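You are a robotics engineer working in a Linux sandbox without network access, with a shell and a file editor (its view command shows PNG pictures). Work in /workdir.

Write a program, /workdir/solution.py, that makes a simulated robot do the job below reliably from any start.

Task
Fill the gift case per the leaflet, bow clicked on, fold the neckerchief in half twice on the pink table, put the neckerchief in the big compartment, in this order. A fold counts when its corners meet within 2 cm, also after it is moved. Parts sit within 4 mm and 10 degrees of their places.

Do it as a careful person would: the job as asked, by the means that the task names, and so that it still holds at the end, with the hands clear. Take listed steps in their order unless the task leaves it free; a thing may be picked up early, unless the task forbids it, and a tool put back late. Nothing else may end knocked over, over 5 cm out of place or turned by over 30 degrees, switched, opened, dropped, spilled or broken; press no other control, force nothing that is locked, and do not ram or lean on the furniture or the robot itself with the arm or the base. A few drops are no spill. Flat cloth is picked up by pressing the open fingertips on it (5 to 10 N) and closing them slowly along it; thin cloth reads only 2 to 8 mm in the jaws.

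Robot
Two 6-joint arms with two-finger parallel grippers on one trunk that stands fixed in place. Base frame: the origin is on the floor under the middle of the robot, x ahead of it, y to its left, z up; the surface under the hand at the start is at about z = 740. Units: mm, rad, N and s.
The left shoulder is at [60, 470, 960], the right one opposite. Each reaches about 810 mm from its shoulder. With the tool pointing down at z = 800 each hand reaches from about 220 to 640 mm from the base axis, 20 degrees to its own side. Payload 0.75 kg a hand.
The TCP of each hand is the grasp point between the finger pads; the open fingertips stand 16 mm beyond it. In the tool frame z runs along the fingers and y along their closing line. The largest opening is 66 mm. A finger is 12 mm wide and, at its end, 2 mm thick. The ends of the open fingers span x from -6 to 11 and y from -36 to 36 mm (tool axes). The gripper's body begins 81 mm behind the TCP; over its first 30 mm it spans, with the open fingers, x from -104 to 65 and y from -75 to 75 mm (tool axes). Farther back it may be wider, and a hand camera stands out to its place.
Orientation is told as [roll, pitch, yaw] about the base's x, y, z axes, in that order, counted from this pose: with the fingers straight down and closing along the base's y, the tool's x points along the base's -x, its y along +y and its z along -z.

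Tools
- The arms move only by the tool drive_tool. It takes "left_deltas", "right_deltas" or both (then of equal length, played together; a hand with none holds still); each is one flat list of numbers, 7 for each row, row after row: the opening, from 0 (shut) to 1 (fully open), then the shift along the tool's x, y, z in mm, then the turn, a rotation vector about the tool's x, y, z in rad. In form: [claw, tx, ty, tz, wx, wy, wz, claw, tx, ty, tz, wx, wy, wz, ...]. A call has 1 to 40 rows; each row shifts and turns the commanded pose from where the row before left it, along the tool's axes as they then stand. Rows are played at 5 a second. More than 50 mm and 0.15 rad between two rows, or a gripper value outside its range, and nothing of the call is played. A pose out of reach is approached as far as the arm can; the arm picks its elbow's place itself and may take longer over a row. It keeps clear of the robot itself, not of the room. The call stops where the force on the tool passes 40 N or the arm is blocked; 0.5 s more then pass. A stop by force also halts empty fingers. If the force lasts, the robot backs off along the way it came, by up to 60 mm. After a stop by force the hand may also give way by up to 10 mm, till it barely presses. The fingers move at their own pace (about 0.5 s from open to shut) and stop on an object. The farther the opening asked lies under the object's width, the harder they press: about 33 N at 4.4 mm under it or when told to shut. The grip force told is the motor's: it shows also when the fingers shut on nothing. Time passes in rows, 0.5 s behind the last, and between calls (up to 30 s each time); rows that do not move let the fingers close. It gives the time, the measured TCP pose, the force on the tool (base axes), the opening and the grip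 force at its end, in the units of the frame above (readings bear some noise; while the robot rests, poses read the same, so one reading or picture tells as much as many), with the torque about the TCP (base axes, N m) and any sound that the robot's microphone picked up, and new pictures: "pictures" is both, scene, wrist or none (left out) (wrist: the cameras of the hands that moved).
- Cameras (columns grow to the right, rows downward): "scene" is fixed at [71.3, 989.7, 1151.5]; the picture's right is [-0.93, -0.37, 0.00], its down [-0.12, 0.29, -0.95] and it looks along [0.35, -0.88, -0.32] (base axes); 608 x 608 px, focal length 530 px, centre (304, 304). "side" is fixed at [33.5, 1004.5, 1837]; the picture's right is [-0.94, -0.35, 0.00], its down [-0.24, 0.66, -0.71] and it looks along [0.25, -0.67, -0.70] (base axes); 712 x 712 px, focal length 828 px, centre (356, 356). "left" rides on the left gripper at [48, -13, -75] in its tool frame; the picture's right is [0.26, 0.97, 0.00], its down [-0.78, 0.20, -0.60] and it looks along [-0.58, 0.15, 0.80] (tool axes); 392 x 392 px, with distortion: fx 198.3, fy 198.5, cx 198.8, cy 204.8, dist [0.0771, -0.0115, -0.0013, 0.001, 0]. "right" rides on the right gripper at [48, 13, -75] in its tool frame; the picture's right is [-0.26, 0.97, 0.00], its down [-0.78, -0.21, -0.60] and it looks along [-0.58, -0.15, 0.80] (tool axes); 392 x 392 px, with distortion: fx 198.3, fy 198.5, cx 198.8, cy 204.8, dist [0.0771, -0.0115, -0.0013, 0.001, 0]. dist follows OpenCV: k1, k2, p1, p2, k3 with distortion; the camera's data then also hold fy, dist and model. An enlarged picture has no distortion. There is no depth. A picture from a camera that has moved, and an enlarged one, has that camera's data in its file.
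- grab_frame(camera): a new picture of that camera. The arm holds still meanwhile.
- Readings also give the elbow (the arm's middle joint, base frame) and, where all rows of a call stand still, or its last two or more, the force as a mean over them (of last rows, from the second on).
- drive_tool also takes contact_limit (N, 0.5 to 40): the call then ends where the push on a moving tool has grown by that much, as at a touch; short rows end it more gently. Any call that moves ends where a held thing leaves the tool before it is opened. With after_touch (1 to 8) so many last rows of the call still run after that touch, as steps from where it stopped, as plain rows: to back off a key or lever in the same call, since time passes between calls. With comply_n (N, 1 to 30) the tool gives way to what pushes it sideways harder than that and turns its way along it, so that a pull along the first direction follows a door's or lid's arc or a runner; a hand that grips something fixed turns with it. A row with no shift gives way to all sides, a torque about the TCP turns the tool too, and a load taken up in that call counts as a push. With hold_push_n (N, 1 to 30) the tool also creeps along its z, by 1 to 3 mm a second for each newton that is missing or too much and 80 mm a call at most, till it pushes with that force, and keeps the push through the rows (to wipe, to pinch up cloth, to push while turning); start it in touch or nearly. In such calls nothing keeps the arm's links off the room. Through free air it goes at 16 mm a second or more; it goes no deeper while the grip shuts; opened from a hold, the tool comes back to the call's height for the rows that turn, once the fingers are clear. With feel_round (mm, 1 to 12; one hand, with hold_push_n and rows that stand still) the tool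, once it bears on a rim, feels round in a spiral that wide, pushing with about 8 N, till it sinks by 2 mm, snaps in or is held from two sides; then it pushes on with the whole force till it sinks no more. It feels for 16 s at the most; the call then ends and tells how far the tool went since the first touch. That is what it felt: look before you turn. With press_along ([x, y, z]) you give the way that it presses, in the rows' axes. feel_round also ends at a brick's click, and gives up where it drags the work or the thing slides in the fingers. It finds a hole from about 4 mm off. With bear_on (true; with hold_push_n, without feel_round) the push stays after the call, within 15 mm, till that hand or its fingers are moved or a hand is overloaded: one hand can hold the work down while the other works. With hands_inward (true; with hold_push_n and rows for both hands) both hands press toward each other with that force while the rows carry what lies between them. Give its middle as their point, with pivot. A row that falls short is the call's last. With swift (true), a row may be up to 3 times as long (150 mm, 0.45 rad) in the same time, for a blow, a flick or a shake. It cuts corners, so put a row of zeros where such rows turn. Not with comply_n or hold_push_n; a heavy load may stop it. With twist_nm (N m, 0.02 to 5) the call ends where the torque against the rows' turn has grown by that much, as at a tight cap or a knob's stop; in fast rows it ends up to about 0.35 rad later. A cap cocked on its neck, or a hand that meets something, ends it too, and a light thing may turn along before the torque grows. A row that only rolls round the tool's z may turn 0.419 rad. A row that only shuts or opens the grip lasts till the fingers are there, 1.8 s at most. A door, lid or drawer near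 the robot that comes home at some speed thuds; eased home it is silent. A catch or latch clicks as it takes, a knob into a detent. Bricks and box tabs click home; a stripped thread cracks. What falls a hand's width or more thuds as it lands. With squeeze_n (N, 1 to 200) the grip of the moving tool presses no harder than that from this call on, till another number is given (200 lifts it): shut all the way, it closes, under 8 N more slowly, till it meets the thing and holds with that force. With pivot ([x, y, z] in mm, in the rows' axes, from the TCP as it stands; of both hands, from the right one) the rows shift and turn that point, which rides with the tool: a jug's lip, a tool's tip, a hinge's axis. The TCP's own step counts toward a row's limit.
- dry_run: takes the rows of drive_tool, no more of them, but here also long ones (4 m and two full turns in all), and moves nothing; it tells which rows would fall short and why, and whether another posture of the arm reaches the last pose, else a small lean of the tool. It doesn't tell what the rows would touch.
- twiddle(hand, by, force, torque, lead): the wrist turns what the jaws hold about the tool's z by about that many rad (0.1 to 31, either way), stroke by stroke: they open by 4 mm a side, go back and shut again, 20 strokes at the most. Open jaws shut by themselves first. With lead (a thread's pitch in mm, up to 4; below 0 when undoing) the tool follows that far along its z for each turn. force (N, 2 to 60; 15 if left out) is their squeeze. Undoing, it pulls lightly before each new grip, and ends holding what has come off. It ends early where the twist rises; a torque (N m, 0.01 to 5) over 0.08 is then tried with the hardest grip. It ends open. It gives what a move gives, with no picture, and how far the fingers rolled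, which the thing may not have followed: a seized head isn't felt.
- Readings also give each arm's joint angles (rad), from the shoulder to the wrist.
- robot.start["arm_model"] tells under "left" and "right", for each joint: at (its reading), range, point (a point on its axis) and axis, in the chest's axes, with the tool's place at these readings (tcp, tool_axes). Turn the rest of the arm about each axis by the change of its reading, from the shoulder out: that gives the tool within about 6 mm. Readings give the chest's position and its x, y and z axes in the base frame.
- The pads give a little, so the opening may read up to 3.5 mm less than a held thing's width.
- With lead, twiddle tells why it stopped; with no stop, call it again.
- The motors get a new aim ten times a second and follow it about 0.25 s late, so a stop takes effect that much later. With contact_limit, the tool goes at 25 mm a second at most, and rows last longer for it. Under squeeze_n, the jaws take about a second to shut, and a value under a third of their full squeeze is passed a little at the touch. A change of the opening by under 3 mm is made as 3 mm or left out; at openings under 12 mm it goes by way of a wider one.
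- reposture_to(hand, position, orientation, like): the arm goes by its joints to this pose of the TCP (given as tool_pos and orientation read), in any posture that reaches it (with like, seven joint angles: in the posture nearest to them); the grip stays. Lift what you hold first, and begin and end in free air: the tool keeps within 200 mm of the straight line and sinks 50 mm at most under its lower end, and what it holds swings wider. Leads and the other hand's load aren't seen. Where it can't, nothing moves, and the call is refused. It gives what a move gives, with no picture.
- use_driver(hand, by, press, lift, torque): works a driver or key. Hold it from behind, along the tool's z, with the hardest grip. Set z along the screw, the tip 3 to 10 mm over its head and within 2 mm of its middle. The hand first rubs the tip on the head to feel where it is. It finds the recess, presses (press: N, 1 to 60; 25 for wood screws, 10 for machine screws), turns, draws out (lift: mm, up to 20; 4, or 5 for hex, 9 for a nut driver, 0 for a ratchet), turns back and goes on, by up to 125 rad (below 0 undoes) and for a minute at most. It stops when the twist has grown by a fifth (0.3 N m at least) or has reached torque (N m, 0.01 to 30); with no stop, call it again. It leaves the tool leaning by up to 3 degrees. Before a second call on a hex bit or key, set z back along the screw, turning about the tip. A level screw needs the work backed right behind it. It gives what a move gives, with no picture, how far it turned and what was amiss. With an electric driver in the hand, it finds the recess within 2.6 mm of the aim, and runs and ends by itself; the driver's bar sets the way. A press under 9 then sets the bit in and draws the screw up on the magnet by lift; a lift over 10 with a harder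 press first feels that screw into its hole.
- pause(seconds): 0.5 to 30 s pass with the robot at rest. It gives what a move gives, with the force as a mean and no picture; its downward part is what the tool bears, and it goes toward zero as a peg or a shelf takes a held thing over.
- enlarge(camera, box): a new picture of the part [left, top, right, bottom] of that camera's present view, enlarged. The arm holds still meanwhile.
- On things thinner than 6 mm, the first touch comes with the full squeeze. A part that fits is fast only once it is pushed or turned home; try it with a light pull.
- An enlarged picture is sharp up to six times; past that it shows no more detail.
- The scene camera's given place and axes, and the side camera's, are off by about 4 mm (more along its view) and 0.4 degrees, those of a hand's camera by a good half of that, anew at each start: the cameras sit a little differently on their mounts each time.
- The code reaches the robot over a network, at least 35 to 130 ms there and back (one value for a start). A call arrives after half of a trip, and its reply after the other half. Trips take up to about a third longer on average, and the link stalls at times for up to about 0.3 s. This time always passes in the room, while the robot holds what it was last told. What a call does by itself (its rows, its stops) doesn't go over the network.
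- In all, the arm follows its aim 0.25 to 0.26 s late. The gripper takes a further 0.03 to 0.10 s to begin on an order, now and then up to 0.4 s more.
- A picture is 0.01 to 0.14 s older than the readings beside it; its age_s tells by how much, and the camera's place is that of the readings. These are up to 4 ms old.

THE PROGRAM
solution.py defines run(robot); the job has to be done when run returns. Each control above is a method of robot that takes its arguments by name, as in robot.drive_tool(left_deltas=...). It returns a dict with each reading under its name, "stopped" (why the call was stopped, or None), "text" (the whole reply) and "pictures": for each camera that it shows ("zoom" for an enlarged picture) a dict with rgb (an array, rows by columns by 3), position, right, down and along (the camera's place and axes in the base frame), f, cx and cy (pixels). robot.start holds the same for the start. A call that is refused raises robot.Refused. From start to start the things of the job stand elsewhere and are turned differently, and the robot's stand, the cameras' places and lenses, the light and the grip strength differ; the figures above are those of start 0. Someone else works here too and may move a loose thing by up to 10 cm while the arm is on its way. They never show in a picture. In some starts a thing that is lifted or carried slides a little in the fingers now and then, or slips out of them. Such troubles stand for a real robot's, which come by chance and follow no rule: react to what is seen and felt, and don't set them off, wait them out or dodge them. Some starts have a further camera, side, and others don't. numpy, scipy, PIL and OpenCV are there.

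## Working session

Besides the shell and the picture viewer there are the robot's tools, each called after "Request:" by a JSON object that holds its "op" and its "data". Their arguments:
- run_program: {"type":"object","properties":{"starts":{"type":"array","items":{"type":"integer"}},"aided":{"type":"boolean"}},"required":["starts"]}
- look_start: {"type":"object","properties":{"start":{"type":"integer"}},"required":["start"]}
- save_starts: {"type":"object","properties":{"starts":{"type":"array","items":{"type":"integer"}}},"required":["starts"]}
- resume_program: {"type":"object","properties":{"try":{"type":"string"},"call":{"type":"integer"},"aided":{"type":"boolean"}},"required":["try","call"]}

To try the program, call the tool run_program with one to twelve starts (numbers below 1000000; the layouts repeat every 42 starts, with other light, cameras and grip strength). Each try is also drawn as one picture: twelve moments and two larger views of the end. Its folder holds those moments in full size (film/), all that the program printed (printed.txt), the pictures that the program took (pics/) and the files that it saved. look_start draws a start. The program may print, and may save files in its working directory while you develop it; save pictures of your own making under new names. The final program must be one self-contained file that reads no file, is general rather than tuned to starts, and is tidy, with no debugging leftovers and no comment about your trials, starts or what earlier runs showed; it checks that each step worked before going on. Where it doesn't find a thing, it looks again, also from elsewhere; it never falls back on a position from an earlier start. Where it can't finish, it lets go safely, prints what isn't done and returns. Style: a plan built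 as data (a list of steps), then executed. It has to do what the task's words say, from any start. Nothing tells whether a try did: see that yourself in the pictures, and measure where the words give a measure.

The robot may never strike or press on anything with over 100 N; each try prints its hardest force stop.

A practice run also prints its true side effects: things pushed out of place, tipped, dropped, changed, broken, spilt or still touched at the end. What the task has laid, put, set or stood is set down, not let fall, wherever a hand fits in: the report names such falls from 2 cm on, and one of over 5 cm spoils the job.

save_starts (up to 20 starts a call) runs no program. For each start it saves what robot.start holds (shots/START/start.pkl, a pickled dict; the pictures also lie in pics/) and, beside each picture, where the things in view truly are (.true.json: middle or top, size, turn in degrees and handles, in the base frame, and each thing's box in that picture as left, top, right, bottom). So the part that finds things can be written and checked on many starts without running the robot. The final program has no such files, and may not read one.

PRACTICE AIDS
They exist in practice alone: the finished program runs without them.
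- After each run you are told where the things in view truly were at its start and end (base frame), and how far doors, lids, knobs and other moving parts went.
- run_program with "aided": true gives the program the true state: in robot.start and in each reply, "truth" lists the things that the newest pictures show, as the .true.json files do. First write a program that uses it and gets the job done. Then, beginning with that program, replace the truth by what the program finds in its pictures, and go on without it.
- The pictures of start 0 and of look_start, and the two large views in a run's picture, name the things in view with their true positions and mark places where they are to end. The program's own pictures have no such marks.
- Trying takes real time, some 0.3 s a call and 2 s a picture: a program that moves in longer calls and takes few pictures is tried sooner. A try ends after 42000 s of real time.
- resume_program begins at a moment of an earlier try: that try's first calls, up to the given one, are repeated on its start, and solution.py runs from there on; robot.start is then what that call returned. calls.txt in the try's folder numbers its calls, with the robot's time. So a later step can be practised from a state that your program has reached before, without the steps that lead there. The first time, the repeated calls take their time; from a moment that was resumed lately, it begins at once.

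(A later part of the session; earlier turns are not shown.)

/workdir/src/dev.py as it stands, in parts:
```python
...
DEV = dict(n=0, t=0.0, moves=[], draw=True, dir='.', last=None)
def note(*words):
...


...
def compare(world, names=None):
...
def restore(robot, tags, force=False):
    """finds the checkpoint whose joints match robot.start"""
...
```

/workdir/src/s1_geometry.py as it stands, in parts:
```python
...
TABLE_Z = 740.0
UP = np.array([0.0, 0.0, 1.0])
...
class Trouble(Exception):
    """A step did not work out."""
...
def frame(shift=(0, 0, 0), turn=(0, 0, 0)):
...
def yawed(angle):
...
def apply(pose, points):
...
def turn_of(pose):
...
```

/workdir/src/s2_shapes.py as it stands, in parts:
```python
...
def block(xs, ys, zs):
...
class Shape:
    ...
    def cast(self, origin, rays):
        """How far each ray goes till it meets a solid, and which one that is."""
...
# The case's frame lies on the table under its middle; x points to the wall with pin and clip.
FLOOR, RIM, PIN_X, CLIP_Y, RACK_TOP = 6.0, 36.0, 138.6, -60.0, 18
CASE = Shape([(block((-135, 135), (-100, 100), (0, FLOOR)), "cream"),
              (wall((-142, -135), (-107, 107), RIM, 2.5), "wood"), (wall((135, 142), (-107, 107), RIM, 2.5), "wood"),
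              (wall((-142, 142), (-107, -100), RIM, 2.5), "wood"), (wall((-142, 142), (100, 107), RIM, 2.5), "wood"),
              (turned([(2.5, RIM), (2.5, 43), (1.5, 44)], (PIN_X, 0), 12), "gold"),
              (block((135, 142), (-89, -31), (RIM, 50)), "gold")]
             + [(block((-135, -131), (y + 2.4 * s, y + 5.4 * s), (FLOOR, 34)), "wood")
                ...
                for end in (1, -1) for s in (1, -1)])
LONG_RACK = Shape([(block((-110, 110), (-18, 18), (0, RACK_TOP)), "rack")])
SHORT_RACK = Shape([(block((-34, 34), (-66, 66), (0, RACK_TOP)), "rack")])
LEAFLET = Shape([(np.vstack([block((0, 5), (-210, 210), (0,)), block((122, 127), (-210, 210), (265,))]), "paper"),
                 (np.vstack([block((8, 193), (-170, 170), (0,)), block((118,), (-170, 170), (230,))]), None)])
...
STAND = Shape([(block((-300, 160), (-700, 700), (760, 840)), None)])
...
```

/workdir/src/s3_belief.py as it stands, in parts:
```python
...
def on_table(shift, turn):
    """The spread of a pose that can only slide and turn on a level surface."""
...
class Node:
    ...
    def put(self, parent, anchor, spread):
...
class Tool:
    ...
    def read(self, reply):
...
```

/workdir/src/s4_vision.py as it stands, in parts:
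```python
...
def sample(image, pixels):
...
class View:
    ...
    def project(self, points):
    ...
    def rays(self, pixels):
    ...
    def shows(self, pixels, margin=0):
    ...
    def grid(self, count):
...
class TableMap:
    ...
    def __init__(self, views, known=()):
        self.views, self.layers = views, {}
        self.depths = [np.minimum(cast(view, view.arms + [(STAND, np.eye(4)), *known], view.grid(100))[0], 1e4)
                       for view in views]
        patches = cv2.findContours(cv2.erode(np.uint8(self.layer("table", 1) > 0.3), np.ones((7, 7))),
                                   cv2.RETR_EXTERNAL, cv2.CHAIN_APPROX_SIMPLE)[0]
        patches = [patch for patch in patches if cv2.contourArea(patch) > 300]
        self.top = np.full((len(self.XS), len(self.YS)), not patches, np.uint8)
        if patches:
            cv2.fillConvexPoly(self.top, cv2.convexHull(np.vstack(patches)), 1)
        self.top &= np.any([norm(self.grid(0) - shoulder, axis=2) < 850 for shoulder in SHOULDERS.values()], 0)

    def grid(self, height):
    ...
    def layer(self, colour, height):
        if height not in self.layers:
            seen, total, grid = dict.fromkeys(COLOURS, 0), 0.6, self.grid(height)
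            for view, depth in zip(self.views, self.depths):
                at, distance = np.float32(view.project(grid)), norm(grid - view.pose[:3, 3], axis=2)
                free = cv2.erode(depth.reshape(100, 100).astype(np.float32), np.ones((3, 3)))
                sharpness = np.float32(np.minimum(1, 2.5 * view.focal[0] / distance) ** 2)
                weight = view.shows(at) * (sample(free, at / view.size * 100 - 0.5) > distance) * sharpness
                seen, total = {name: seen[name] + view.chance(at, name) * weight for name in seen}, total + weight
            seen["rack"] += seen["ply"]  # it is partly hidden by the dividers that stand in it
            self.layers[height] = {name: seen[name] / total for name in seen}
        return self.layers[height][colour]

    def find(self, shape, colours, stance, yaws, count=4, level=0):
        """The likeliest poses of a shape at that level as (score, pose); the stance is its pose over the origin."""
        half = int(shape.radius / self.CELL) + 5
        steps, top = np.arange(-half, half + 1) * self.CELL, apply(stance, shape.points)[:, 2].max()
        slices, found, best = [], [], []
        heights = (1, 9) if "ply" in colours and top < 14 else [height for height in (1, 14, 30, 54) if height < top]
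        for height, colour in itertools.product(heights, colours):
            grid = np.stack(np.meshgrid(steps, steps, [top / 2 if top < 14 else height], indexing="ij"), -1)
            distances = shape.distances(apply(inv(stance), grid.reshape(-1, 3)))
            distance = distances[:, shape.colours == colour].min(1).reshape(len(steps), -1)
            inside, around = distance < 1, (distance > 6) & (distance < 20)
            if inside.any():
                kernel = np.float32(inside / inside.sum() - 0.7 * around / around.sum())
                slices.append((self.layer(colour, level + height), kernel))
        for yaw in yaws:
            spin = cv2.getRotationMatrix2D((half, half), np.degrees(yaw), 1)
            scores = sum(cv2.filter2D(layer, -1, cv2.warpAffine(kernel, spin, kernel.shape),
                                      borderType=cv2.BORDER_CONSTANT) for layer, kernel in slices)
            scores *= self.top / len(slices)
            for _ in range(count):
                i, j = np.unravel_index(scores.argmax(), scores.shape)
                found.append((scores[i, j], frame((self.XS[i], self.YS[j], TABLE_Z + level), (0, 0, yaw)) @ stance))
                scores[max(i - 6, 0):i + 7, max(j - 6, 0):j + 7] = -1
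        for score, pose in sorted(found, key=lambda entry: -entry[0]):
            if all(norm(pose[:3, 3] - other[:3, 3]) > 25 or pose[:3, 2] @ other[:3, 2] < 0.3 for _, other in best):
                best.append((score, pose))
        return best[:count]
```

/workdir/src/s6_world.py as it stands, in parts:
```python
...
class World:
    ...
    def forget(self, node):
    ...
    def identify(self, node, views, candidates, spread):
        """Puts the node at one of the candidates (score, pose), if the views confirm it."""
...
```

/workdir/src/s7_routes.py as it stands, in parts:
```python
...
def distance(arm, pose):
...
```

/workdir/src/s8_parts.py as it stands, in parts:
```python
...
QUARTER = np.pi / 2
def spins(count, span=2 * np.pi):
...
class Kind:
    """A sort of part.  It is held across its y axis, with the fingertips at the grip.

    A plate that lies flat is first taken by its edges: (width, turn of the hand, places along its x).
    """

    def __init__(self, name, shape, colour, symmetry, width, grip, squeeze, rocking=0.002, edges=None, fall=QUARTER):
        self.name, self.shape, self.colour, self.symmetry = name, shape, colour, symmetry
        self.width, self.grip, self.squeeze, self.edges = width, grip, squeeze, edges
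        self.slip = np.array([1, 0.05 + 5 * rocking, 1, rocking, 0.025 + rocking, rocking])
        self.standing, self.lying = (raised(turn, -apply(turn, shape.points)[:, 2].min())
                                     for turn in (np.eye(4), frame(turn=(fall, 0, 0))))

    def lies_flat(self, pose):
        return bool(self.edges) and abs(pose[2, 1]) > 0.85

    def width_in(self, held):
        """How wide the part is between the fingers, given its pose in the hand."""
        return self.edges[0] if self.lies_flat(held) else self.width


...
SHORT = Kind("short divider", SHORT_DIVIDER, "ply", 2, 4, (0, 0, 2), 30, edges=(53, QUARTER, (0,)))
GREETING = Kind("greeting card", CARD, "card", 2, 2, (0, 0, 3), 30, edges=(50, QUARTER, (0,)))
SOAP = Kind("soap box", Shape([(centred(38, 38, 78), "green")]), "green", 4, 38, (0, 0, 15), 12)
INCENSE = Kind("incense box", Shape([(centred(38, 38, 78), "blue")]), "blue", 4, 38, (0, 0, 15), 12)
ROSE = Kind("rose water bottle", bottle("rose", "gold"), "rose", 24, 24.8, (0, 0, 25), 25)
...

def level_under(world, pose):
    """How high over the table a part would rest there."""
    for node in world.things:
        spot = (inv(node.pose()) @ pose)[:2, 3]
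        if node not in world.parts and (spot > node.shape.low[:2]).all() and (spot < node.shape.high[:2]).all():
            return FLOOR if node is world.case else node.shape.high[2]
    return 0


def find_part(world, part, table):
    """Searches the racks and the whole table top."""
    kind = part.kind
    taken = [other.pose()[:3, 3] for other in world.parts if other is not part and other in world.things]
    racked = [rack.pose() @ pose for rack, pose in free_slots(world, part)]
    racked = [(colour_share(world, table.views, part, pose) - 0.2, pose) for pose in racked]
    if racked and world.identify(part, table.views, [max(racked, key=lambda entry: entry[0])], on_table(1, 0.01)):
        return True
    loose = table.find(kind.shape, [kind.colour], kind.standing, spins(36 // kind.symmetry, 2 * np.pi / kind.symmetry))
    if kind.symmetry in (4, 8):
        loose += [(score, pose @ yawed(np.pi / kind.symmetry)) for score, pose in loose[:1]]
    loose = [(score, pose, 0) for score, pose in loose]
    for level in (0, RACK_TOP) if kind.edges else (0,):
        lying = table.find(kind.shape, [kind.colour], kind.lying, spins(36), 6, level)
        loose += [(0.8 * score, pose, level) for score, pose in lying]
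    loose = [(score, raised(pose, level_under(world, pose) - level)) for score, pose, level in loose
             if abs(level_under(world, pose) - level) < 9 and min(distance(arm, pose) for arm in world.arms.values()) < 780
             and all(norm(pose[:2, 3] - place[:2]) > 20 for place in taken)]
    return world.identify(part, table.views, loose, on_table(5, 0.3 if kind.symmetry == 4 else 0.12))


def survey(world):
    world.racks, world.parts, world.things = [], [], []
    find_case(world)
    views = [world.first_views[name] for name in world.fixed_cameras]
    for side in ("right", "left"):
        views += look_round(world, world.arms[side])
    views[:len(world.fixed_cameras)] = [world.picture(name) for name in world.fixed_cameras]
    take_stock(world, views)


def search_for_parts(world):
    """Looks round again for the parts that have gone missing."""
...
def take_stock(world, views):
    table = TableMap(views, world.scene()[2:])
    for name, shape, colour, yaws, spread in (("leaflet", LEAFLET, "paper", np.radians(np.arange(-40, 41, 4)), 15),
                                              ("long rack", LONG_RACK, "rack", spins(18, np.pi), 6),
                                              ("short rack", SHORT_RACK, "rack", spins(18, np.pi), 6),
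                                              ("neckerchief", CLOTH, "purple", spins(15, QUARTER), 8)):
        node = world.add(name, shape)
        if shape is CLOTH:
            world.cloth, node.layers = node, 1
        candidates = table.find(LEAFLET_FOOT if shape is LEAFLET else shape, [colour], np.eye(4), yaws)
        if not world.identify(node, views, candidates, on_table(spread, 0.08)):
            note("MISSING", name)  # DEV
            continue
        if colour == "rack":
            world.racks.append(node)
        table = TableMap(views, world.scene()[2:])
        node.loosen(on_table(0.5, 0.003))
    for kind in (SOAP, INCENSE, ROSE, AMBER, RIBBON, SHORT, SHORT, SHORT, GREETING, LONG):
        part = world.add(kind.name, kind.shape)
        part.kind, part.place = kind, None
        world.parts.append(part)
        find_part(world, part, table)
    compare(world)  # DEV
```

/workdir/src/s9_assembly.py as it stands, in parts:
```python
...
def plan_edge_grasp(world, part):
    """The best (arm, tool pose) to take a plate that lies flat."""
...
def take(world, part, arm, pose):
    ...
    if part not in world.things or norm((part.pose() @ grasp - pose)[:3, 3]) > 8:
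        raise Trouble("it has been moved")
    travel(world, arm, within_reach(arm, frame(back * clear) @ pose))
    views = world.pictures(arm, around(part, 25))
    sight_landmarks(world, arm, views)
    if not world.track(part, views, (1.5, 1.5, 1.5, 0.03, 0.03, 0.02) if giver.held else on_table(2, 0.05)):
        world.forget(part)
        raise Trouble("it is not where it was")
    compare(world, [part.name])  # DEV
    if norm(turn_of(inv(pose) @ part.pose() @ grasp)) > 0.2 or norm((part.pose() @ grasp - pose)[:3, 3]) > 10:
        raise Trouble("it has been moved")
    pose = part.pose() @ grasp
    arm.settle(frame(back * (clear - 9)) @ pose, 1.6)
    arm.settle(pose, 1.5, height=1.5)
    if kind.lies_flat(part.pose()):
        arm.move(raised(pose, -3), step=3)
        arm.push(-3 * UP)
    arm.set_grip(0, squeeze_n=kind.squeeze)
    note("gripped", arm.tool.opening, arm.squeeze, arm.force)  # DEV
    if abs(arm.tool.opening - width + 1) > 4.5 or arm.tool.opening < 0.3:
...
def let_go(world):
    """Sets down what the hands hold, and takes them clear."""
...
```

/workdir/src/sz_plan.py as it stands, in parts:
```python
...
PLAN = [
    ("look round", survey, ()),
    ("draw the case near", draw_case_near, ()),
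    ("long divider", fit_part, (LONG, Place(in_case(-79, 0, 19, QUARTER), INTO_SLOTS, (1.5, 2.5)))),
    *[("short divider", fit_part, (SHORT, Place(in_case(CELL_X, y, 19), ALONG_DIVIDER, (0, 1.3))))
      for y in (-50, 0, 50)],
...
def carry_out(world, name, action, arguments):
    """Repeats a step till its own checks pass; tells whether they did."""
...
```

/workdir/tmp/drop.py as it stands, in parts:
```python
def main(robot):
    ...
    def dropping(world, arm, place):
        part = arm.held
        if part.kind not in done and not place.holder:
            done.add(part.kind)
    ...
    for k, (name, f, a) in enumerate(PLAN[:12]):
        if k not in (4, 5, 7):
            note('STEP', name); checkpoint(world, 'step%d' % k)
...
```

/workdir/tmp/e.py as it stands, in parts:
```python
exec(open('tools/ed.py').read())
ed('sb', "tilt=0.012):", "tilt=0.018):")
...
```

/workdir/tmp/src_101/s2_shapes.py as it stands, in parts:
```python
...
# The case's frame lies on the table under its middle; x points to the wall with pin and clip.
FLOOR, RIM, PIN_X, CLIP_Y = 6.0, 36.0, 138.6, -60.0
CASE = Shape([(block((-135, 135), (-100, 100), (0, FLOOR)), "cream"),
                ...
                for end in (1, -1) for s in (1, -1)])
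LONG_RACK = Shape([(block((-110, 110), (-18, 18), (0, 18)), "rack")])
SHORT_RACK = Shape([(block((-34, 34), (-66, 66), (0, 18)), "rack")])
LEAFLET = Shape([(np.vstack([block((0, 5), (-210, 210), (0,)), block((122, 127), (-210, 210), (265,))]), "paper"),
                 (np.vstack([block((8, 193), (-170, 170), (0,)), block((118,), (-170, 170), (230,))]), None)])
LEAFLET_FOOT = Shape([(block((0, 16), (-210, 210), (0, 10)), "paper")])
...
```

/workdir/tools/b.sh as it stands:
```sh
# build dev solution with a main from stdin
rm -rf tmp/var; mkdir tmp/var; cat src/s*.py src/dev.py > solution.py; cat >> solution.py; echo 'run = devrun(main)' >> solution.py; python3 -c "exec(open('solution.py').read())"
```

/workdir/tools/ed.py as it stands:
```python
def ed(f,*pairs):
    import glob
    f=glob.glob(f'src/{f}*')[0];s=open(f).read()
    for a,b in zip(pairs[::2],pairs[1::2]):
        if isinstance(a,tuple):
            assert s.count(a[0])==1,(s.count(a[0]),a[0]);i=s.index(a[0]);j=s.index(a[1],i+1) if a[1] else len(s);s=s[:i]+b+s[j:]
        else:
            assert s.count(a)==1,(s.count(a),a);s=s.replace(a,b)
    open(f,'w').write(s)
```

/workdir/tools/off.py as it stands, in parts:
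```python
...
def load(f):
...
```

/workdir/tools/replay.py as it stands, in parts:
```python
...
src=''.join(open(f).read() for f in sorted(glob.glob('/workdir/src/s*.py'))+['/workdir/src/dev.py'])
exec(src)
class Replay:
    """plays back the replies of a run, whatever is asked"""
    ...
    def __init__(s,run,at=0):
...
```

```bash
cd /workdir && sed -i "s/^exec(src)/__name__='<run_path>'; exec(src)/" tools/replay.py && python3 tmp/t.py
```

```text
380 RESTORED ['105_start61', 'cp_step10.pkl']
423 candidate gift case [392.2  63.6 740. ] -0.00 0.83
426 candidate gift case [392.2  63.6 740. ] -0.00 0.80
430 candidate gift case [392.2  63.6 740. ] -0.00 0.86
432 candidate gift case [392.2  63.6 740. ] -0.00 0.88
436 candidate gift case [392.2  63.6 740. ] -0.00 0.89
439 candidate gift case [392.2  63.6 740. ] -0.00 0.88
0 [(0.33, [798.0, -162.0, 741.0]), (0.33, [798.0, -162.0, 741.0]), (0.32, [794.0, -162.0, 741.0]), (0.32, [794.0, -162.0, 741.0]), (0.31, [826.0, 234.0, 741.0]), (0.31, [826.0, 234.0, 741.0])]
6 [(0.38, [790.0, -170.0, 747.0]), (0.38, [790.0, -170.0, 747.0]), (0.35, [790.0, -170.0, 747.0]), (0.35, [790.0, -170.0, 747.0]), (0.34, [826.0, 238.0, 747.0]), (0.34, [826.0, 238.0, 747.0])]
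18 [(0.54, [490.0, 6.0, 759.0]), (0.54, [490.0, 6.0, 759.0]), (0.53, [494.0, 126.0, 759.0]), (0.53, [494.0, 126.0, 759.0]), (0.53, [486.0, 2.0, 759.0]), (0.53, [486.0, 2.0, 759.0])]
0 [(0.47, [346.0, 102.0, 741.0]), (0.47, [346.0, 102.0, 741.0]), (0.47, [506.0, 106.0, 741.0]), (0.47, [506.0, 106.0, 741.0]), (0.46, [346.0, -14.0, 741.0]), (0.46, [346.0, -14.0, 741.0])]
6 [(0.5, [502.0, 118.0, 747.0]), (0.5, [502.0, 118.0, 747.0]), (0.49, [498.0, 118.0, 747.0]), (0.49, [498.0, 118.0, 747.0]), (0.49, [306.0, 338.0, 747.0]), (0.49, [306.0, 338.0, 747.0])]
18 [(0.56, [306.0, 338.0, 759.0]), (0.56, [306.0, 338.0, 759.0]), (0.5, [306.0, 338.0, 759.0]), (0.5, [306.0, 338.0, 759.0]), (0.49, [346.0, 6.0, 759.0]), (0.49, [346.0, 6.0, 759.0])]
```

```bash
cd /workdir && grep -n "^def cast" -A28 src/s4_vision.py; grep -n "def grid\|def rays\|def ray" -A6 src/s4_vision.py | head -30; cat tools/tsurv.py | head -30
```

```text
81:def cast(view, scene, pixels):
82-    """For each pixel: distance, index in the scene, solid and colour of what should be seen there."""
83-    rays, eye = view.rays(pixels), view.pose[:3, 3]
84-    depth, colour = np.full(len(rays), np.inf), np.full(len(rays), "", "U8")
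85-    index, solid = np.full((2, len(rays)), -1)
86-    for k, (shape, pose) in enumerate(scene):
87-        near = np.flatnonzero(norm(np.cross(rays, apply(pose, shape.middle) - eye), axis=1) < shape.radius)
88-        if len(near):
89-            reach, hit = shape.cast(apply(inv(pose), eye), rays[near] @ pose[:3, :3])
90-            closer = reach < depth[near]
91-            near, hit = near[closer], hit[closer]
92-            depth[near], index[near], solid[near], colour[near] = reach[closer], k, hit, shape.colours[hit]
93-    return depth, index, solid, colour
94-
95-
96-class Outline:
97-    """Points on the visible outline of a shape, with the colours expected on both sides."""
98-
99-    def __init__(self, view, shape, pose, others, count=300):
100-        self.view = view
101-        eye = view.pose[:3, 3]
102-        facing = shape.planes[:, :3] @ apply(inv(pose), eye) + shape.planes[:, 3] > 0
103-        edges = shape.edges[facing[shape.edges[:, 2]] != facing[shape.edges[:, 3]]]
104-        starts, ends = apply(pose, shape.points[edges[:, 0]]), apply(pose, shape.points[edges[:, 1]])
105-        lengths = np.r_[0, np.cumsum(norm(ends - starts, axis=1))]
106-        along = np.interp((np.arange(4000) + 0.5) / 4000 * lengths[-1], lengths, np.arange(len(lengths)))
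107-        edge = along.astype(int)
108-        points = starts[edge] + (ends - starts)[edge] * (along - edge)[:, None]
109-        pixels = view.project(points)
52:    def rays(self, pixels):
53-        flat = (np.asarray(pixels, float) - self.centre) / self.focal
54-        if self.distortion.any():
55-            flat = cv2.undistortPoints(flat[:, None], np.eye(3), self.distortion)[:, 0]
56-        return unit(np.c_[flat, np.ones(len(flat))]) @ self.pose[:3, :3].T
57-
58-    def shows(self, pixels, margin=0):
--
61:    def grid(self, count):
62-        steps = (np.arange(count) + 0.5) / count
63-        return np.stack(np.meshgrid(steps, steps), -1).reshape(-1, 2) * self.size
64-
65-    @functools.cached_property
66-    def likeness_to_any(self):
67-        return sum(likeness(self.tints, colour) for colour in COLOURS)
--
278:    def grid(self, height):
279-        return np.stack(np.meshgrid(self.XS, self.YS, [TABLE_Z + height], indexing="ij"), -1)[:, :, 0]
280-
281-    def layer(self, colour, height):
282-        if height not in self.layers:
283-            seen, total, grid = dict.fromkeys(COLOURS, 0), 0.6, self.grid(height)
284-            for view, depth in zip(self.views, self.depths):
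# survey offline: python3 tools/tsurv.py [-n] rundirs   (-n: without side camera)
exec(open('tools/lib.py').read())
DEV['draw']='-d' in sys.argv;_note=note
def note(*a):
    if a[0]!='candidate' or '-v' in sys.argv: _note(*a)
def goto(w,d,i):
    for n,k,r in loadlog(d)[goto.i:i]:
        for s,a in w.arms.items():
            if s+'_deltas' in k or k.get('hand')==s: a.read(r)
    goto.i=i
def offline_survey(d):
    r=R();r.start=reply(d,0)
    if '-n' in sys.argv: r.start['pictures'].pop('side',0)
    w=World(r);find_case(w);goto.i=0;V=[];F=[];DEV['truth']=truth(int(d.split('start')[1]))
    for i,(n,k,x) in enumerate(loadlog(d)):
        if F and n!='grab_frame': break
        if n=='grab_frame' and k['camera'] in w.cameras:
            goto(w,d,i);c=k['camera'];v=w.develop(c,reply(d,i)['pictures'][c])
            if c in w.arms: w.track(w.case,[v],np.zeros(6));w.fit([v],w.arms[c].hand);V.append(v.keep())
            else: F.append(v)
    t=time.time();take_stock(w,F+V);print('%.0fs'%(time.time()-t),(w.belief.mean[:12]*([1e3]*6+[1]*3+[1e3]*3)).round());return w
if __name__=='__main__':
  for d in sys.argv[1:]:
    if d[0]!='-': offline_survey(d)
```

```bash
cd /workdir && cp -r src tmp/src_106 && python3 - <<'E'
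exec(open('tools/ed.py').read())
ed('s4', ('        self.views, self.layers = views, {}', '        patches = cv2.findContours(cv2.erode'), '''        self.views, self.layers, self.obstacles = views, {}, []
        for view in views:
            depths = np.minimum(cast(view, view.arms + [(STAND, np.eye(4)), *known], view.grid(100))[0], 1e4)
            heights = view.pose[2, 3] + depths * view.rays(view.grid(100))[:, 2] - TABLE_Z
            self.obstacles.append(cv2.dilate(np.float32(heights.reshape(100, 100)), None))
        self.levels = np.zeros((len(self.XS), len(self.YS)))
        for shape, pose in known:
            spots = apply(inv(pose), self.grid(0))
            self.levels[((spots > shape.low) & (spots < shape.high))[..., :2].all(2)] += LEVELS.get(shape, 0)
''', 'for view, depth in zip(self.views, self.depths):', 'for view, obstacles in zip(self.views, self.obstacles):',
('                at, distance = np.float32', '                seen, total = {name: seen[name] + view'), '''                at, depth = np.float32(view.project(grid)), norm(grid - view.pose[:3, 3], axis=2)
                sharpness = np.float32(np.minimum(1, 2.5 * view.focal[0] / depth) ** 2)
                weight = view.shows(at) * (sample(obstacles, at) < height) * sharpness
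''', 'scores *= self.top / len(slices)', 'scores *= self.top * (self.levels == level) / len(slices)')
ed('s2', 'FLOOR, RIM, PIN_X, CLIP_Y, RACK_TOP = 6.0, 36.0, 138.6, -60.0, 18', 'FLOOR, RIM, PIN_X, CLIP_Y = 6.0, 36.0, 138.6, -60.0', 
 '(-18, 18), (0, RACK_TOP)), "rack"', '(-18, 18), (0, 18)), "rack"', '''(-66, 66), (0, RACK_TOP)), "rack")])
''', '''(-66, 66), (0, 18)), "rack")])
LEVELS = {CASE: FLOOR, LONG_RACK: 18, SHORT_RACK: 18}  # where a part that falls on them comes to rest
''')
ed('s8', ('def level_under', 'def find_part'), '', '''def find_part(world, part, table):
    """Searches the racks and the whole table top."""''', '''def loose_candidates(table, kind, level):
    """Where a part of that kind may stand or lie at that level, as (score, pose)."""
    yaws = spins(36 // kind.symmetry, 2 * np.pi / kind.symmetry)
    standing = table.find(kind.shape, [kind.colour], kind.standing, yaws, 4, level)
    if kind.symmetry in (4, 8):
        standing += [(score, pose @ yawed(np.pi / kind.symmetry)) for score, pose in standing[:1]]
    lying = table.find(kind.shape, [kind.colour], kind.lying, spins(36), 6, level)
    return standing + [(0.8 * score, pose) for score, pose in lying]


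def find_part(world, part, table, levels=frozenset(LEVELS.values())):
    """Searches the racks' slots, the whole table top and what lies at the given levels over it."""''',
('    loose = table.find(kind.shape', '    return world.identify(part, table.views, loose'), '''    loose = [(score, pose) for level in (0, *levels) for score, pose in loose_candidates(table, kind, level)
             if all(norm(pose[:2, 3] - place[:2]) > 20 for place in taken)
             and any(distance(arm, pose) < 780 for arm in world.arms.values())]
''', '''        world.parts.append(part)
        find_part(world, part, table)''', '''        world.parts.append(part)
        find_part(world, part, table, levels=())''')
E
cat > tmp/t.py <<'E'
exec(open('tools/replay.py').read())
DEV.update(draw=False)
robot=Replay('106_start61'); world,_=restore(robot,'105_start61/cp_step10',True)
part=next(p for p in world.parts if p.kind is GREETING); world.forget(part)
let_go(world);t=time.time()
search_for_parts(world); print(part.pose(),time.time()-t)
print(plan_edge_grasp(world,part))
E
python3 tmp/t.py | grep -v "gift case"; python3 tools/tsurv.py runs/105_* runs/103_* | cut -c1-330
```

```text
380 RESTORED ['105_start61', 'cp_step10.pkl']
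439 candidate greeting card [281.4 295.4 767. ] 0.23 0.26
439 candidate greeting card [685.7 170.3 761. ] 0.14 0.65
439 candidate greeting card [ 839.8 -417.1  761. ] 0.14 0.26
439 candidate greeting card [716.  -88.7 761. ] 0.13 0.32
439 candidate greeting card [707.   83.5 761. ] 0.12 0.00
439 candidate greeting card [702.  98. 741.] 0.10 0.36
439 candidate greeting card [702.  98. 741.] 0.10 0.36
439 candidate greeting card [303.1 321.  779. ] 0.07 0.26
439 candidate greeting card [282.5 331.7 779. ] 0.05 0.32
439 candidate greeting card [304.5 339.4 759. ] 0.07 0.97
439 candidate greeting card [304.5 339.4 759. ] 0.07 0.97
439 candidate greeting card [307.9 344.  759. ] 0.06 0.53
439 candidate greeting card [307.9 344.  759. ] 0.06 0.55
439 candidate greeting card [353.8  54.6 767. ] 0.12 0.13
439 candidate greeting card [340.3 128.5 767. ] 0.11 0.24
439 candidate greeting card [340.8  75.8 767. ] 0.10 0.16
439 candidate greeting card [365.2 151.  767. ] 0.10 0.20
439 candidate greeting card [504.7  78.  747. ] 0.12 0.31
439 candidate greeting card [504.7  76.9 747. ] 0.12 0.30
439 candidate greeting card [504.7 108.4 747. ] 0.12 0.33
439 candidate greeting card [504.7 107.6 747. ] 0.12 0.32
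439 candidate greeting card [500.6  77.9 747. ] 0.11 0.27
439 candidate greeting card [500.6  78.  747. ] 0.11 0.27
[[ -0.98   0.    -0.18 304.49]
 [ -0.18  -0.     0.98 339.36]
 [  0.     1.     0.   759.  ]
 [  0.     0.     0.     1.  ]] 5.383116006851196
(<<run_path>.Arm object at 0x7f276dba0d70>, array([[ -0.18,   0.98,   0.  , 305.3 ],
       [  0.98,   0.18,  -0.  , 334.93],
       [  0.  ,  -0.  ,  -1.  , 776.  ],
       [  0.  ,   0.  ,   0.  ,   1.  ]]))
0 ERR gift  [  0.   0. -25.] 0; leaflet @[701.  45. 740.] -1; long ra @[415. 202. 740.] -0; short r @[285. 316. 740.] -0; necke [-0.  -1.1  0. ] -3; soap  [0.2 0.7 0. ] 0; incen [-0.3  2.   0. ] -1; rose  [0.7 1.8 0. ] 0; amber [0.7 0.3 0. ] 0; red b [0.1 1.3 0. ] 44; short [0.1 0.8 0. ] -0; short [-0.2  0.9  0. ] -0; short [0.4
18s [ -9.   2.  -8.  47.  12.  22. -11.  -6.   2.   3.   7.   0.]
0 ERR gift  [  0.   0. -25.] 0; leaflet @[677. 127. 740.] 1; long ra @[415. 202. 740.] -0; short r @[285. 315. 740.] 0; necke [-0.1 -1.2  0. ] -3; soap  [-0.3 -0.1  0. ] -0; incen [0.1 1.1 0. ] -1; rose  [0.5 0.9 0. ] 0; amber [0.4 0.6 0. ] 0; red b [0.1 1.  0. ] 44; short [-0.2  0.3  0. ] 0; short [0.1 0.3 0. ] 0; short [0.3 0.
21s [ 22.   1.  -7. -40.   5.  34.   1.   4.   1.  -1.   5.   0.]
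0 ERR gift  [  0.   0. -25.] 0; leaflet @[681. 111. 740.] -10; long ra @[415. 202. 740.] -0; short r @[285. 315. 740.] -0; necke [-0.3 -1.2  0. ] 1; soap  [0.9 0.2 0. ] 0; incen [0.1 0.6 0. ] -1; rose  [0.3 0.2 0. ] 0; amber [0.  0.4 0. ] 0; red b [0.6 0.4 0. ] -0; short [0.3 0.3 0. ] 0; short [0.  0.5 0. ] -0; short [0.3 0.4 0.
20s [ 17.  -1.   2. -55.  22. -21.   5.  -7.   2.  -1.   3.   0.]
0 ERR gift  [  0.   0. -25.] 0; leaflet @[695.  20. 740.] 8; long ra @[301. 360. 740.] 90; short r @[284. 316. 740.] -0; necke [-0. -1.  0.] 3; soap  [0.7 0.7 0. ] 0; incen [0.3 1.9 0. ] -1; rose  [0.2 2.6 0. ] 0; amber [ 1.5 -0.1  0. ] 0; red b [0.1 0.9 0. ] 44; short [-0.9  0.7  0. ] -0; short [-0.6  0.6  0. ] -0; short [-0.4 
17s [-3. -2.  1. 27. -9. 24. -6.  1.  2.  9.  2.  0.]Traceback (most recent call last):
  File "/workdir/tools/tsurv.py", line 24, in <module>
    if d[0]!='-': offline_survey(d)
                  ~~~~~~~~~~~~~~^^^
  File "/workdir/tools/tsurv.py", line 14, in offline_survey
    w=World(r);find_case(w);goto.i=0;V=[];F=[];DEV['truth']=truth(int(d.split('start')[1]))
               ~~~~~~~~~^^^
  File "src/s8_parts.py", line 73, in find_case
    park(world, arm)
    ~~~~^^^^^^^^^^^^
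  File "src/s7_routes.py", line 91, in park
    travel(world, arm, rest)
    ~~~~~~^^^^^^^^^^^^^^^^^^
  File "src/s7_routes.py", line 85, in travel
    arm.follow([arm.tool.readings_at(pose) for pose in poses])
    ~~~~~~~~~~^^^^^^^^^^^^^^^^^^^^^^^^^^^^^^^^^^^^^^^^^^^^^^^^
  File "src/s5_arm.py", line 73, in follow
    drive({self: path}, {self: grips}, learn, **options)
    ~~~~~^^^^^^^^^^^^^^^^^^^^^^^^^^^^^^^^^^^^^^^^^^^^^^^
  File "src/s5_arm.py", line 129, in drive
    play(rows, **options)
    ~~~~^^^^^^^^^^^^^^^^^
  File "src/s5_arm.py", line 139, in play
    reply = robot.drive_tool(**deltas, **options)
            ^^^^^^^^^^^^^^^^
AttributeError: 'R' object has no attribute 'drive_tool'
```

```bash
cd /workdir && python3 - <<'E'
exec(open('tools/ed.py').read())
ed('s4', 'sample(obstacles, at) < height', 'sample(obstacles, at / view.size * 100 - 0.5) < height')
E
python3 tmp/t.py | grep -v "gift case" | awk '$NF>0.45' | head -12
cat > tools/surv.sh <<'E'
# compact offline survey check: prints racks, worst part error and missing
for d in "$@"; do echo "$d $(python3 tools/tsurv.py $N $d 2>&1 | python3 -c "
import sys,re,numpy as np
t=sys.stdin.read(); l=[x for x in t.split('\n') if 'ERR' in x]
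if not l: print(t[-200:]); sys.exit()
l=l[0]; e=[(round(float(np.linalg.norm(np.array(b.split(),float))),1),a) for a,b in re.findall(r'; (\w[\w ]*?) +\[([^\]]*)\]',l)]
print(re.findall(r'(?:long ra|short r) @\[([^\]]*)\] (\S+);',l),max(e),l[l.index('MISSING'):],[x for x in t.split('\n') if 'MISSING' in x and 'ERR' not in x])")"; done
E
(sh tools/surv.sh runs/105_* runs/103_* > tmp/s1.txt &  N=-n sh tools/surv.sh runs/105_* runs/103_* > tmp/s2.txt; wait; cat tmp/s1.txt tmp/s2.txt)
```

```text
439 candidate greeting card [320.8 346.3 761. ] 0.18 0.50
439 candidate greeting card [304.5 339.4 759. ] 0.17 0.97
439 candidate greeting card [304.5 339.4 759. ] 0.17 0.97
439 candidate greeting card [307.9 344.  759. ] 0.15 0.55
439 candidate greeting card [307.9 344.  759. ] 0.15 0.54
[[ -0.98   0.    -0.18 304.54]
 [ -0.18  -0.     0.98 339.36]
 [  0.     1.     0.   759.  ]
 [  0.     0.     0.     1.  ]] 5.543914079666138
(<<run_path>.Arm object at 0x7ff5be2a8d70>, array([[ -0.18,   0.98,  -0.  , 305.35],
       [  0.98,   0.18,  -0.  , 334.93],
       [  0.  ,  -0.  ,  -1.  , 776.  ],
runs/105_start46 [('415. 202. 740.', '-0'), ('285. 316. 740.', '0')] (2.1, 'incen') MISSING [] []
runs/105_start56 [('415. 202. 740.', '-0'), ('285. 315. 740.', '0')] (1.1, 'necke') MISSING [] []
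runs/105_start58 [('415. 202. 740.', '-0'), ('285. 315. 740.', '-0')] (1.2, 'necke') MISSING [] []
runs/105_start61 [('415. 202. 740.', '-0'), ('285. 316. 740.', '0')] (3.1, 'long') MISSING [] []
runs/105_start63 [('415. 252. 740.', '-0'), ('285. 366. 740.', '0')] (1.9, 'amber') MISSING [] []
runs/105_start67 [('415. 202. 740.', '-0'), ('285. 316. 740.', '0')] (1.3, 'soap') MISSING [] []
runs/103_start30 [('415. 202. 740.', '-0'), ('285. 315. 740.', '0')] (1.2, 'rose') MISSING [] []
runs/103_start72 [('414. 202. 740.', '-0'), ('284. 316. 740.', '-0')] (1.7, 'incen') MISSING [] []
runs/105_start46 [('415. 202. 740.', '-0'), ('285. 316. 740.', '-0')] (1.6, 'incen') MISSING [] []
runs/105_start56 [('415. 202. 740.', '-0'), ('285. 315. 740.', '0')] (1.1, 'rose') MISSING [] []
runs/105_start58 [('415. 202. 740.', '-0'), ('285. 316. 740.', '-0')] (1.2, 'necke') MISSING [] []
runs/105_start61 [('415. 202. 740.', '-0'), ('285. 316. 740.', '-0')] (2.1, 'rose') MISSING [] []
runs/105_start63 [('415. 252. 740.', '-0'), ('285. 366. 740.', '0')] (1.8, 'amber') MISSING [] []
runs/105_start67 [('415. 202. 740.', '-0'), ('285. 316. 740.', '0')] (1.6, 'soap') MISSING [] []
runs/103_start30 [('415. 202. 740.', '-0'), ('285. 315. 740.', '0')] (1.2, 'rose') MISSING [] []
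runs/103_start72 [('415. 202. 740.', '-0'), ('285. 316. 740.', '-0')] (1.6, 'amber') MISSING [] []
```

```bash
cd /workdir && cat > tmp/card.py <<'E'
def main(robot):
    DEV.update(draw=True, checkpoints=False, shots=False)
    world, _ = restore(robot, '105_start61/cp_step10', True)
    world.forget(next(p for p in world.parts if p.kind is GREETING))
    globals()['TRIES'] = 3
    note(carry_out(world, *PLAN[10]))
E
sh tools/b.sh < tmp/card.py
```

```text
(no output)
```

Request:
{"op": "resume_program", "data": {"try": "105_start61", "call": 337, "aided": true}}

```text
start 61: the program ran to its end; ended at 504 s after 62 calls; force stops 0; side effects: none; picture: runs/107_start61/film.png
truly, at the start (base frame, mm): long divider middle [701.0, 384.0, 759.0], turned -32.0 degrees; short divider middle [285.0, 333.0, 765.0], turned -90.0 degrees; short divider middle [285.0, 297.0, 765.0], turned -90.0 degrees; short divider middle [285.0, 261.0, 765.0], turned -90.0 degrees; greeting card middle [285.0, 369.0, 767.0], turned 0.0 degrees; soap box middle [492.0, 258.0, 779.0], turned 45.0 degrees; rose water bottle middle [439.0, 463.0, 785.0], turned -157.0 degrees; amber oil bottle middle [607.0, 260.0, 785.0], turned -116.0 degrees; incense box middle [372.0, 492.0, 779.0], turned -172.0 degrees; red bow middle [512.0, 401.0, 752.0], turned -109.0 degrees; neckerchief middle [397.0, -314.0, 740.0], its own corners [[220.0, -152.0, 740.0], [235.0, -491.0, 740.0], [574.0, -476.0, 740.0], [559.0, -137.0, 740.0]], 100% lying open; pink table top [580.0, -70.0, 740.0], turned -90.0 degrees; big compartment top [447.0, 45.0, 746.0], turned -90.0 degrees; gift case middle [415.0, 45.0, 765.0], turned -90.0 degrees
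truly, at the end (base frame, mm): long divider middle [316.0, 66.0, 765.0], turned 90.0 degrees; short divider middle [286.0, 116.0, 765.0], turned -91.0 degrees; short divider middle [287.0, 66.0, 765.0], turned -90.0 degrees; short divider middle [286.0, 16.0, 765.0], turned -91.0 degrees; greeting card middle [532.0, 5.0, 799.0], turned -90.0 degrees; soap box middle [286.0, 142.0, 785.0], turned 0.0 degrees; rose water bottle middle [286.0, 91.0, 791.0], turned 146.0 degrees; amber oil bottle middle [286.0, 41.0, 791.0], turned -150.0 degrees; incense box middle [286.0, -9.0, 785.0], turned 91.0 degrees; red bow middle [512.0, 401.0, 752.0], turned -109.0 degrees; neckerchief middle [397.0, -314.0, 740.0], its own corners [[220.0, -152.0, 740.0], [235.0, -491.0, 740.0], [574.0, -476.0, 740.0], [559.0, -137.0, 740.0]], 100% lying open; pink table top [580.0, -70.0, 740.0], turned -90.0 degrees; big compartment top [426.0, 66.0, 746.0], turned -90.0 degrees; gift case middle [394.0, 66.0, 765.0], turned -90.0 degrees; gift case leaflet middle [787.0, 34.0, 873.0], turned -82.0 degrees
```

```bash
cd /workdir && cut -c1-170 runs/107_*/out.txt | grep -v "gift case" | awk '!/candidate/ || $NF>0.6' | head -70
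```

```text
380 RESTORED ['105_start61', 'cp_step10.pkl']
439 candidate greeting card [304.6 339.4 759. ] 0.17 0.97
439 candidate greeting card [304.5 339.4 759. ] 0.17 0.97
439 take greeting card left [-28.8  14.2 136.1   0.   29.7  50.8] 0.00
451 candidate greeting card [304.5 340.  759. ] -0.00 0.92
451 ERR greet [-1.4  0.5  0. ] 0 MISSING []
455 settle 2 [ 1.6 -0.2  0.1] [-0.7  3.1  4.8]
456 settle 0 [0.6 0.6 0.4] [-2.2 -1.7  5.5]
458 gripped 49.10 20.30 [-5.3 -0.7 16.7]
467 PLAN greeting card 2.83
467 take greeting card right [ 42.6  28.6  95.4  69.6  50.1 -47.6] 54.50
474 candidate greeting card [336.6  -1.1 898. ] -0.00 0.78
474 ERR greet [-0.7 -0.7  1. ] 1 MISSING []
476 settle 0 [ 0.7  1.  -1.1] [ 2.2  8.2 -3.7]
477 settle 0 [-0.5 -1.   1.3] [ 5.2  1.7 -3.6]
477 gripped 1.10 20.20 [1.1 0.  2.1]
493 candidate greeting card [531.4   2.  827. ] -0.00 0.91
493 held [-0.1  0.2  0.2 -0.   0.4 -0.2]
493 ERR greet [-0.4  0.8  0. ] 1 MISSING []
494 settle 0 [0.7 0.6 1.1] [-0.2 -2.6 -5.1]
500 entered [-0.4 -0.5 -2.3] [6.1 5.  0.5]
500 candidate greeting card [531.1   2.9 801.8] -0.00 0.88
500 held [ 0.1  0.1 -0.  -0.  -0.  -0. ]
500 ERR greet [ 0.3  1.  -0.2] 1 MISSING []
500 misfit [-0.3  0.   2.8] 0.33
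501 down [-0.6 -0.5  0. ] [-2.1 -1.8  0.6] 
504 candidate greeting card [531.3   2.6 798.9] -0.00 0.93
504 SEATED greet True [-0.1 -0.4 -0.1] 0.28 true [-0.6 -1.   0. ] yaw -90.0 tilt 180 case [394.0, 66.0] -90.0
504 True
real 100.1323606967926 cpu 10.387642495
```

```bash
cd /workdir && ls runs/107_start61/pics | grep png | tr '\n' ' '; ls runs/104_*/ -d; grep -h "DROPPED\|SEATED" runs/104_*/out.txt | cut -c1-140; for d in runs/104_*; do ls $d/pics | grep -c png; done
```

```text
375_side.png 379_left.png 381_left.png 383_left.png 385_left.png 387_left.png 389_left.png 390_scene.png 391_side.png 393_scene.png 394_side.png 395_left.png 397_zoom.png 398_zoom.png 399_zoom.png 410_scene.png 411_side.png 412_right.png 414_zoom.png 415_zoom.png 416_zoom.png 424_zoom.png 425_zoom.png 426_zoom.png 430_zoom.png 431_zoom.png 432_zoom.png 436_zoom.png 437_zoom.png 438_zoom.png runs/104_start1/
runs/104_start12/
95 DROPPED [([281.0, 14.0, 773.0], 1.0, 90)]
234 DROPPED [([285.0, 333.0, 765.0], -90.0, 0), ([285.0, 297.0, 765.0], -90.0, 0), ([556.0, 472.0, 742.0], -59.0, 90)]
354 SEATED short True [-0.7 -0.2 -0. ] 0.20 true [-112.  249.    0.] yaw 90.0 tilt 0 case [396.0, 66.0] -90.0
469 SEATED short True [ 0.4 -0.3  0. ] 0.16 true [-111.  249.    0.] yaw 90.0 tilt 0 case [396.0, 66.0] -90.0
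541 SEATED short True [-0.2  1.8 -0.2] 3.61 true [-0.6  2.9  0. ] yaw 95.0 tilt 0 case [397.0, 62.0] -89.0
563 DROPPED [([495.0, 431.0, 779.0], 156.0, 0)]
700 SEATED incen True [-1.1  0.3 -0.8] 1.25 true [-394.1  -64.1 -740. ] yaw 180.0 tilt 0 case [397.0, 62.0] -89.0
784 SEATED incen True [ 0.1  0.  -0.7] 0.96 true [-393.1  -63.8 -740. ] yaw -180.0 tilt 0 case [397.0, 62.0] -89.0
865 SEATED incen True [-0.2  1.2 -0.7] 1.15 true [-393.1  -62.6 -740. ] yaw -180.0 tilt 0 case [397.0, 62.0] -89.0
879 DROPPED [([504.0, 564.0, 759.0], 121.0, 90)]
974 SEATED amber True [ 0.1 -1.2  2. ] 1.21 true [-0.2 -0.1  0. ] yaw -45.0 tilt 0 case [397.0, 62.0] -89.0
993 DROPPED [([429.0, 521.0, 759.0], 18.0, 90)]
1060 SEATED rose  True [ 0.9 -2.4  1.6] 0.47 true [-0.3 -1.1  0. ] yaw 151.0 tilt 0 case [397.0, 62.0] -89.0
1083 DROPPED [([453.0, 494.0, 741.0], -29.0, 90)]
1200 DROPPED [([416.0, 508.0, 754.0], 86.0, 48), ([423.0, 520.0, 754.0], 92.0, 48)]
95 DROPPED [([262.0, 35.0, 796.0], 42.0, 30), ([273.0, 14.0, 791.0], 36.0, 56)]
234 DROPPED [([285.0, 333.0, 765.0], -90.0, 0), ([285.0, 297.0, 765.0], -90.0, 0), ([411.0, 331.0, 742.0], 154.0, 90)]
280 SEATED short True [-0.2 -0.   0.2] 0.41 true [-0.8  1.   0. ] yaw -91.0 tilt 0 case [406.0, 74.0] -90.0
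302 DROPPED [([533.0, 398.0, 759.0], 137.0, 90)]
399 SEATED incen True [1.2 0.6 0.2] 0.83 true [0.2 1.5 0. ] yaw -90.0 tilt 180 case [406.0, 74.0] -90.0
419 DROPPED [([532.0, 448.0, 759.0], -1.0, 90)]
516 SEATED amber True [-0.9 -1.5  1.6] 0.19 true [-1.8  0.   0. ] yaw 84.0 tilt 0 case [406.0, 74.0] -90.0
537 DROPPED [([509.0, 523.0, 759.0], 28.0, 90)]
628 SEATED rose  True [ 0.5 -0.2  1.2] 0.39 true [0.2 1.  0. ] yaw 75.0 tilt 0 case [406.0, 74.0] -90.0
645 DROPPED [([472.0, 478.0, 741.0], -58.0, 90)]
855 DROPPED [([592.0, 420.0, 754.0], -114.0, 48), ([592.0, 419.0, 754.0], -114.0, 48), ([572.0, 442.0, 754.0], 173.0, 48)]
429
320
```

```bash
cd /workdir && python3 - <<'E'
import pickle,glob,re
# zoom pictures of the hand camera just before gripping the boxes
for run in ('104_start12','105_start46'):
    log=pickle.load(open('runs/%s/log.pkl'%run,'rb'))
    files=sorted(glob.glob('runs/%s/pics/*.png'%run),key=lambda f:int(f.split('/')[-1].split('_')[0]))
    calls=[(k,r) for n,k,r in log[1:] if n in('grab_frame','enlarge')]
    files=files[-len(calls):]
    out=open('runs/%s/out.txt'%run).read()
    for t,name in re.findall(r'(\d+) ERR (incen|soap)',out):
        print(run,t,name,[f.split('/')[-1] for (k,r),f in zip(calls,files) if abs(r['time_s']-int(t)-.3)<1.2 and k['camera'] in('left','right')])
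E
```

```text
Traceback (most recent call last):
  File "<stdin>", line 10, in <module>
KeyError: 'time_s'
```

```bash
cd /workdir && python3 - <<'E'
import pickle,glob,re
for run in ('104_start12','105_start46'):
    log=pickle.load(open('runs/%s/log.pkl'%run,'rb'))
    files=sorted(glob.glob('runs/%s/pics/*.png'%run),key=lambda f:int(f.split('/')[-1].split('_')[0]))
    calls=[];T=0
    for n,k,r in log[1:]:
        T=r.get('time_s',T)
        if n in('grab_frame','enlarge'): calls.append((k,T))
    files=files[-len(calls):]
    out=open('runs/%s/out.txt'%run).read()
    print(run,[(name,f.split('/')[-1]) for t,name in re.findall(r'(\d+) ERR (incen|soap)',out) for (k,T),f in zip(calls,files) if abs(T-int(t))<.6 and k['camera'] in('left','right')])
E
```

```text
104_start12 [('incen', '212_zoom.png'), ('incen', '263_zoom.png'), ('incen', '271_zoom.png'), ('incen', '278_zoom.png')]
105_start46 [('incen', '200_zoom.png'), ('incen', '209_zoom.png'), ('incen', '216_zoom.png'), ('soap', '234_zoom.png'), ('soap', '242_zoom.png'), ('soap', '248_zoom.png')]
```

```bash
cd /workdir && A=runs/104_start12/pics; B=runs/105_start46/pics; C=runs/107_start61/pics; python3 tools/mont.py tmp/m.png 4 330 $A/263_zoom.png $A/262_zoom.png $B/200_zoom.png $B/198_zoom.png $B/234_zoom.png $B/232_zoom.png $C/399_zoom.png $C/437_zoom.png
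```

```text
(no output)
```

View /workdir/tmp/m.png

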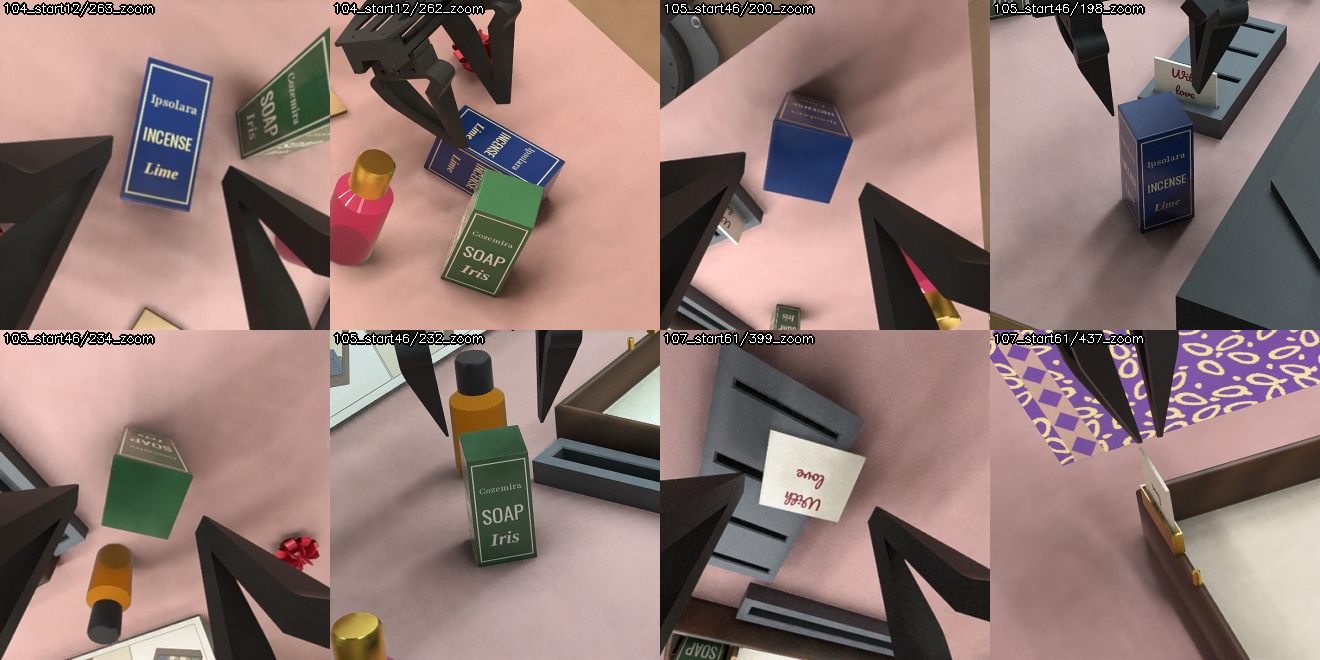

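```bash
cd /workdir && python3 - <<'E'
exec(open('tools/ed.py').read())
ed('s8', '''    A plate that lies flat is first taken by its edges: (width, turn of the hand, places along its x).
''', '''    A plate that lies flat is first taken by its edges: (width, turn of the hand, places along its x).
    A printed part bears writing so far over its middle, and none as far the other way.
''', '''    def __init__(self, name, shape, colour, symmetry, width, grip, squeeze, rocking=0.002, edges=None, fall=QUARTER):''',
'''    def __init__(self, name, shape, colour, symmetry, width, grip, squeeze,
                 rocking=0.002, edges=None, writing=0, fall=QUARTER):''',
'self.width, self.grip, self.squeeze, self.edges = width, grip, squeeze, edges', 'self.width, self.grip, self.squeeze, self.edges, self.writing = width, grip, squeeze, edges, writing',
'edges=(50, QUARTER, (0,)))', 'edges=(50, QUARTER, (0,)), writing=13)',
'"green", 4, 38, (0, 0, 15), 12)', '"green", 4, 38, (0, 0, 15), 12, writing=-22.5)',
'"blue", 4, 38, (0, 0, 15), 12)', '"blue", 4, 38, (0, 0, 15), 12, writing=-22.5)',
'def survey(world):', '''def read_writing(part, view):
    """Tells the top of a fallen part from its bottom."""
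    pose, writing = part.pose(), part.kind.writing
    if writing and abs(pose[2, 1]) > 0.85:
        strip = block(np.arange(-10, 10, 0.5), [part.shape.high[1] * pose[2, 1]], np.arange(-2, 2, 0.5))
        right, wrong = (sample(view.rgb, view.project(apply(pose, strip + height * UP))[None])[..., 1].std()
                        for height in (writing, -writing))
        note("WRITING", right, wrong)  # DEV
        if wrong > 1.5 * right:
            part.put(None, pose @ frame(turn=(0, np.pi, 0)), on_table(2, 0.05))
            raise Trouble("it lies the other way round")


def survey(world):''')
ed('s9', '''    compare(world, [part.name])  # DEV
    if norm(turn_of(inv(pose)''', '''    compare(world, [part.name])  # DEV
    if not giver.held:
        read_writing(part, views[-1])
    if norm(turn_of(inv(pose)''')
E
sed -i 's/if part.kind not in done and not place.holder/if part.kind not in done and not place.holder and part.kind in (SOAP, INCENSE, GREETING, RIBBON)/; s/if k not in (4, 5, 7)/if k in (0, 1, 6, 7, 10, 11)/; s/draw=True/draw=False/' tmp/drop.py; sh tools/b.sh < tmp/drop.py
```

```text
(no output)
```

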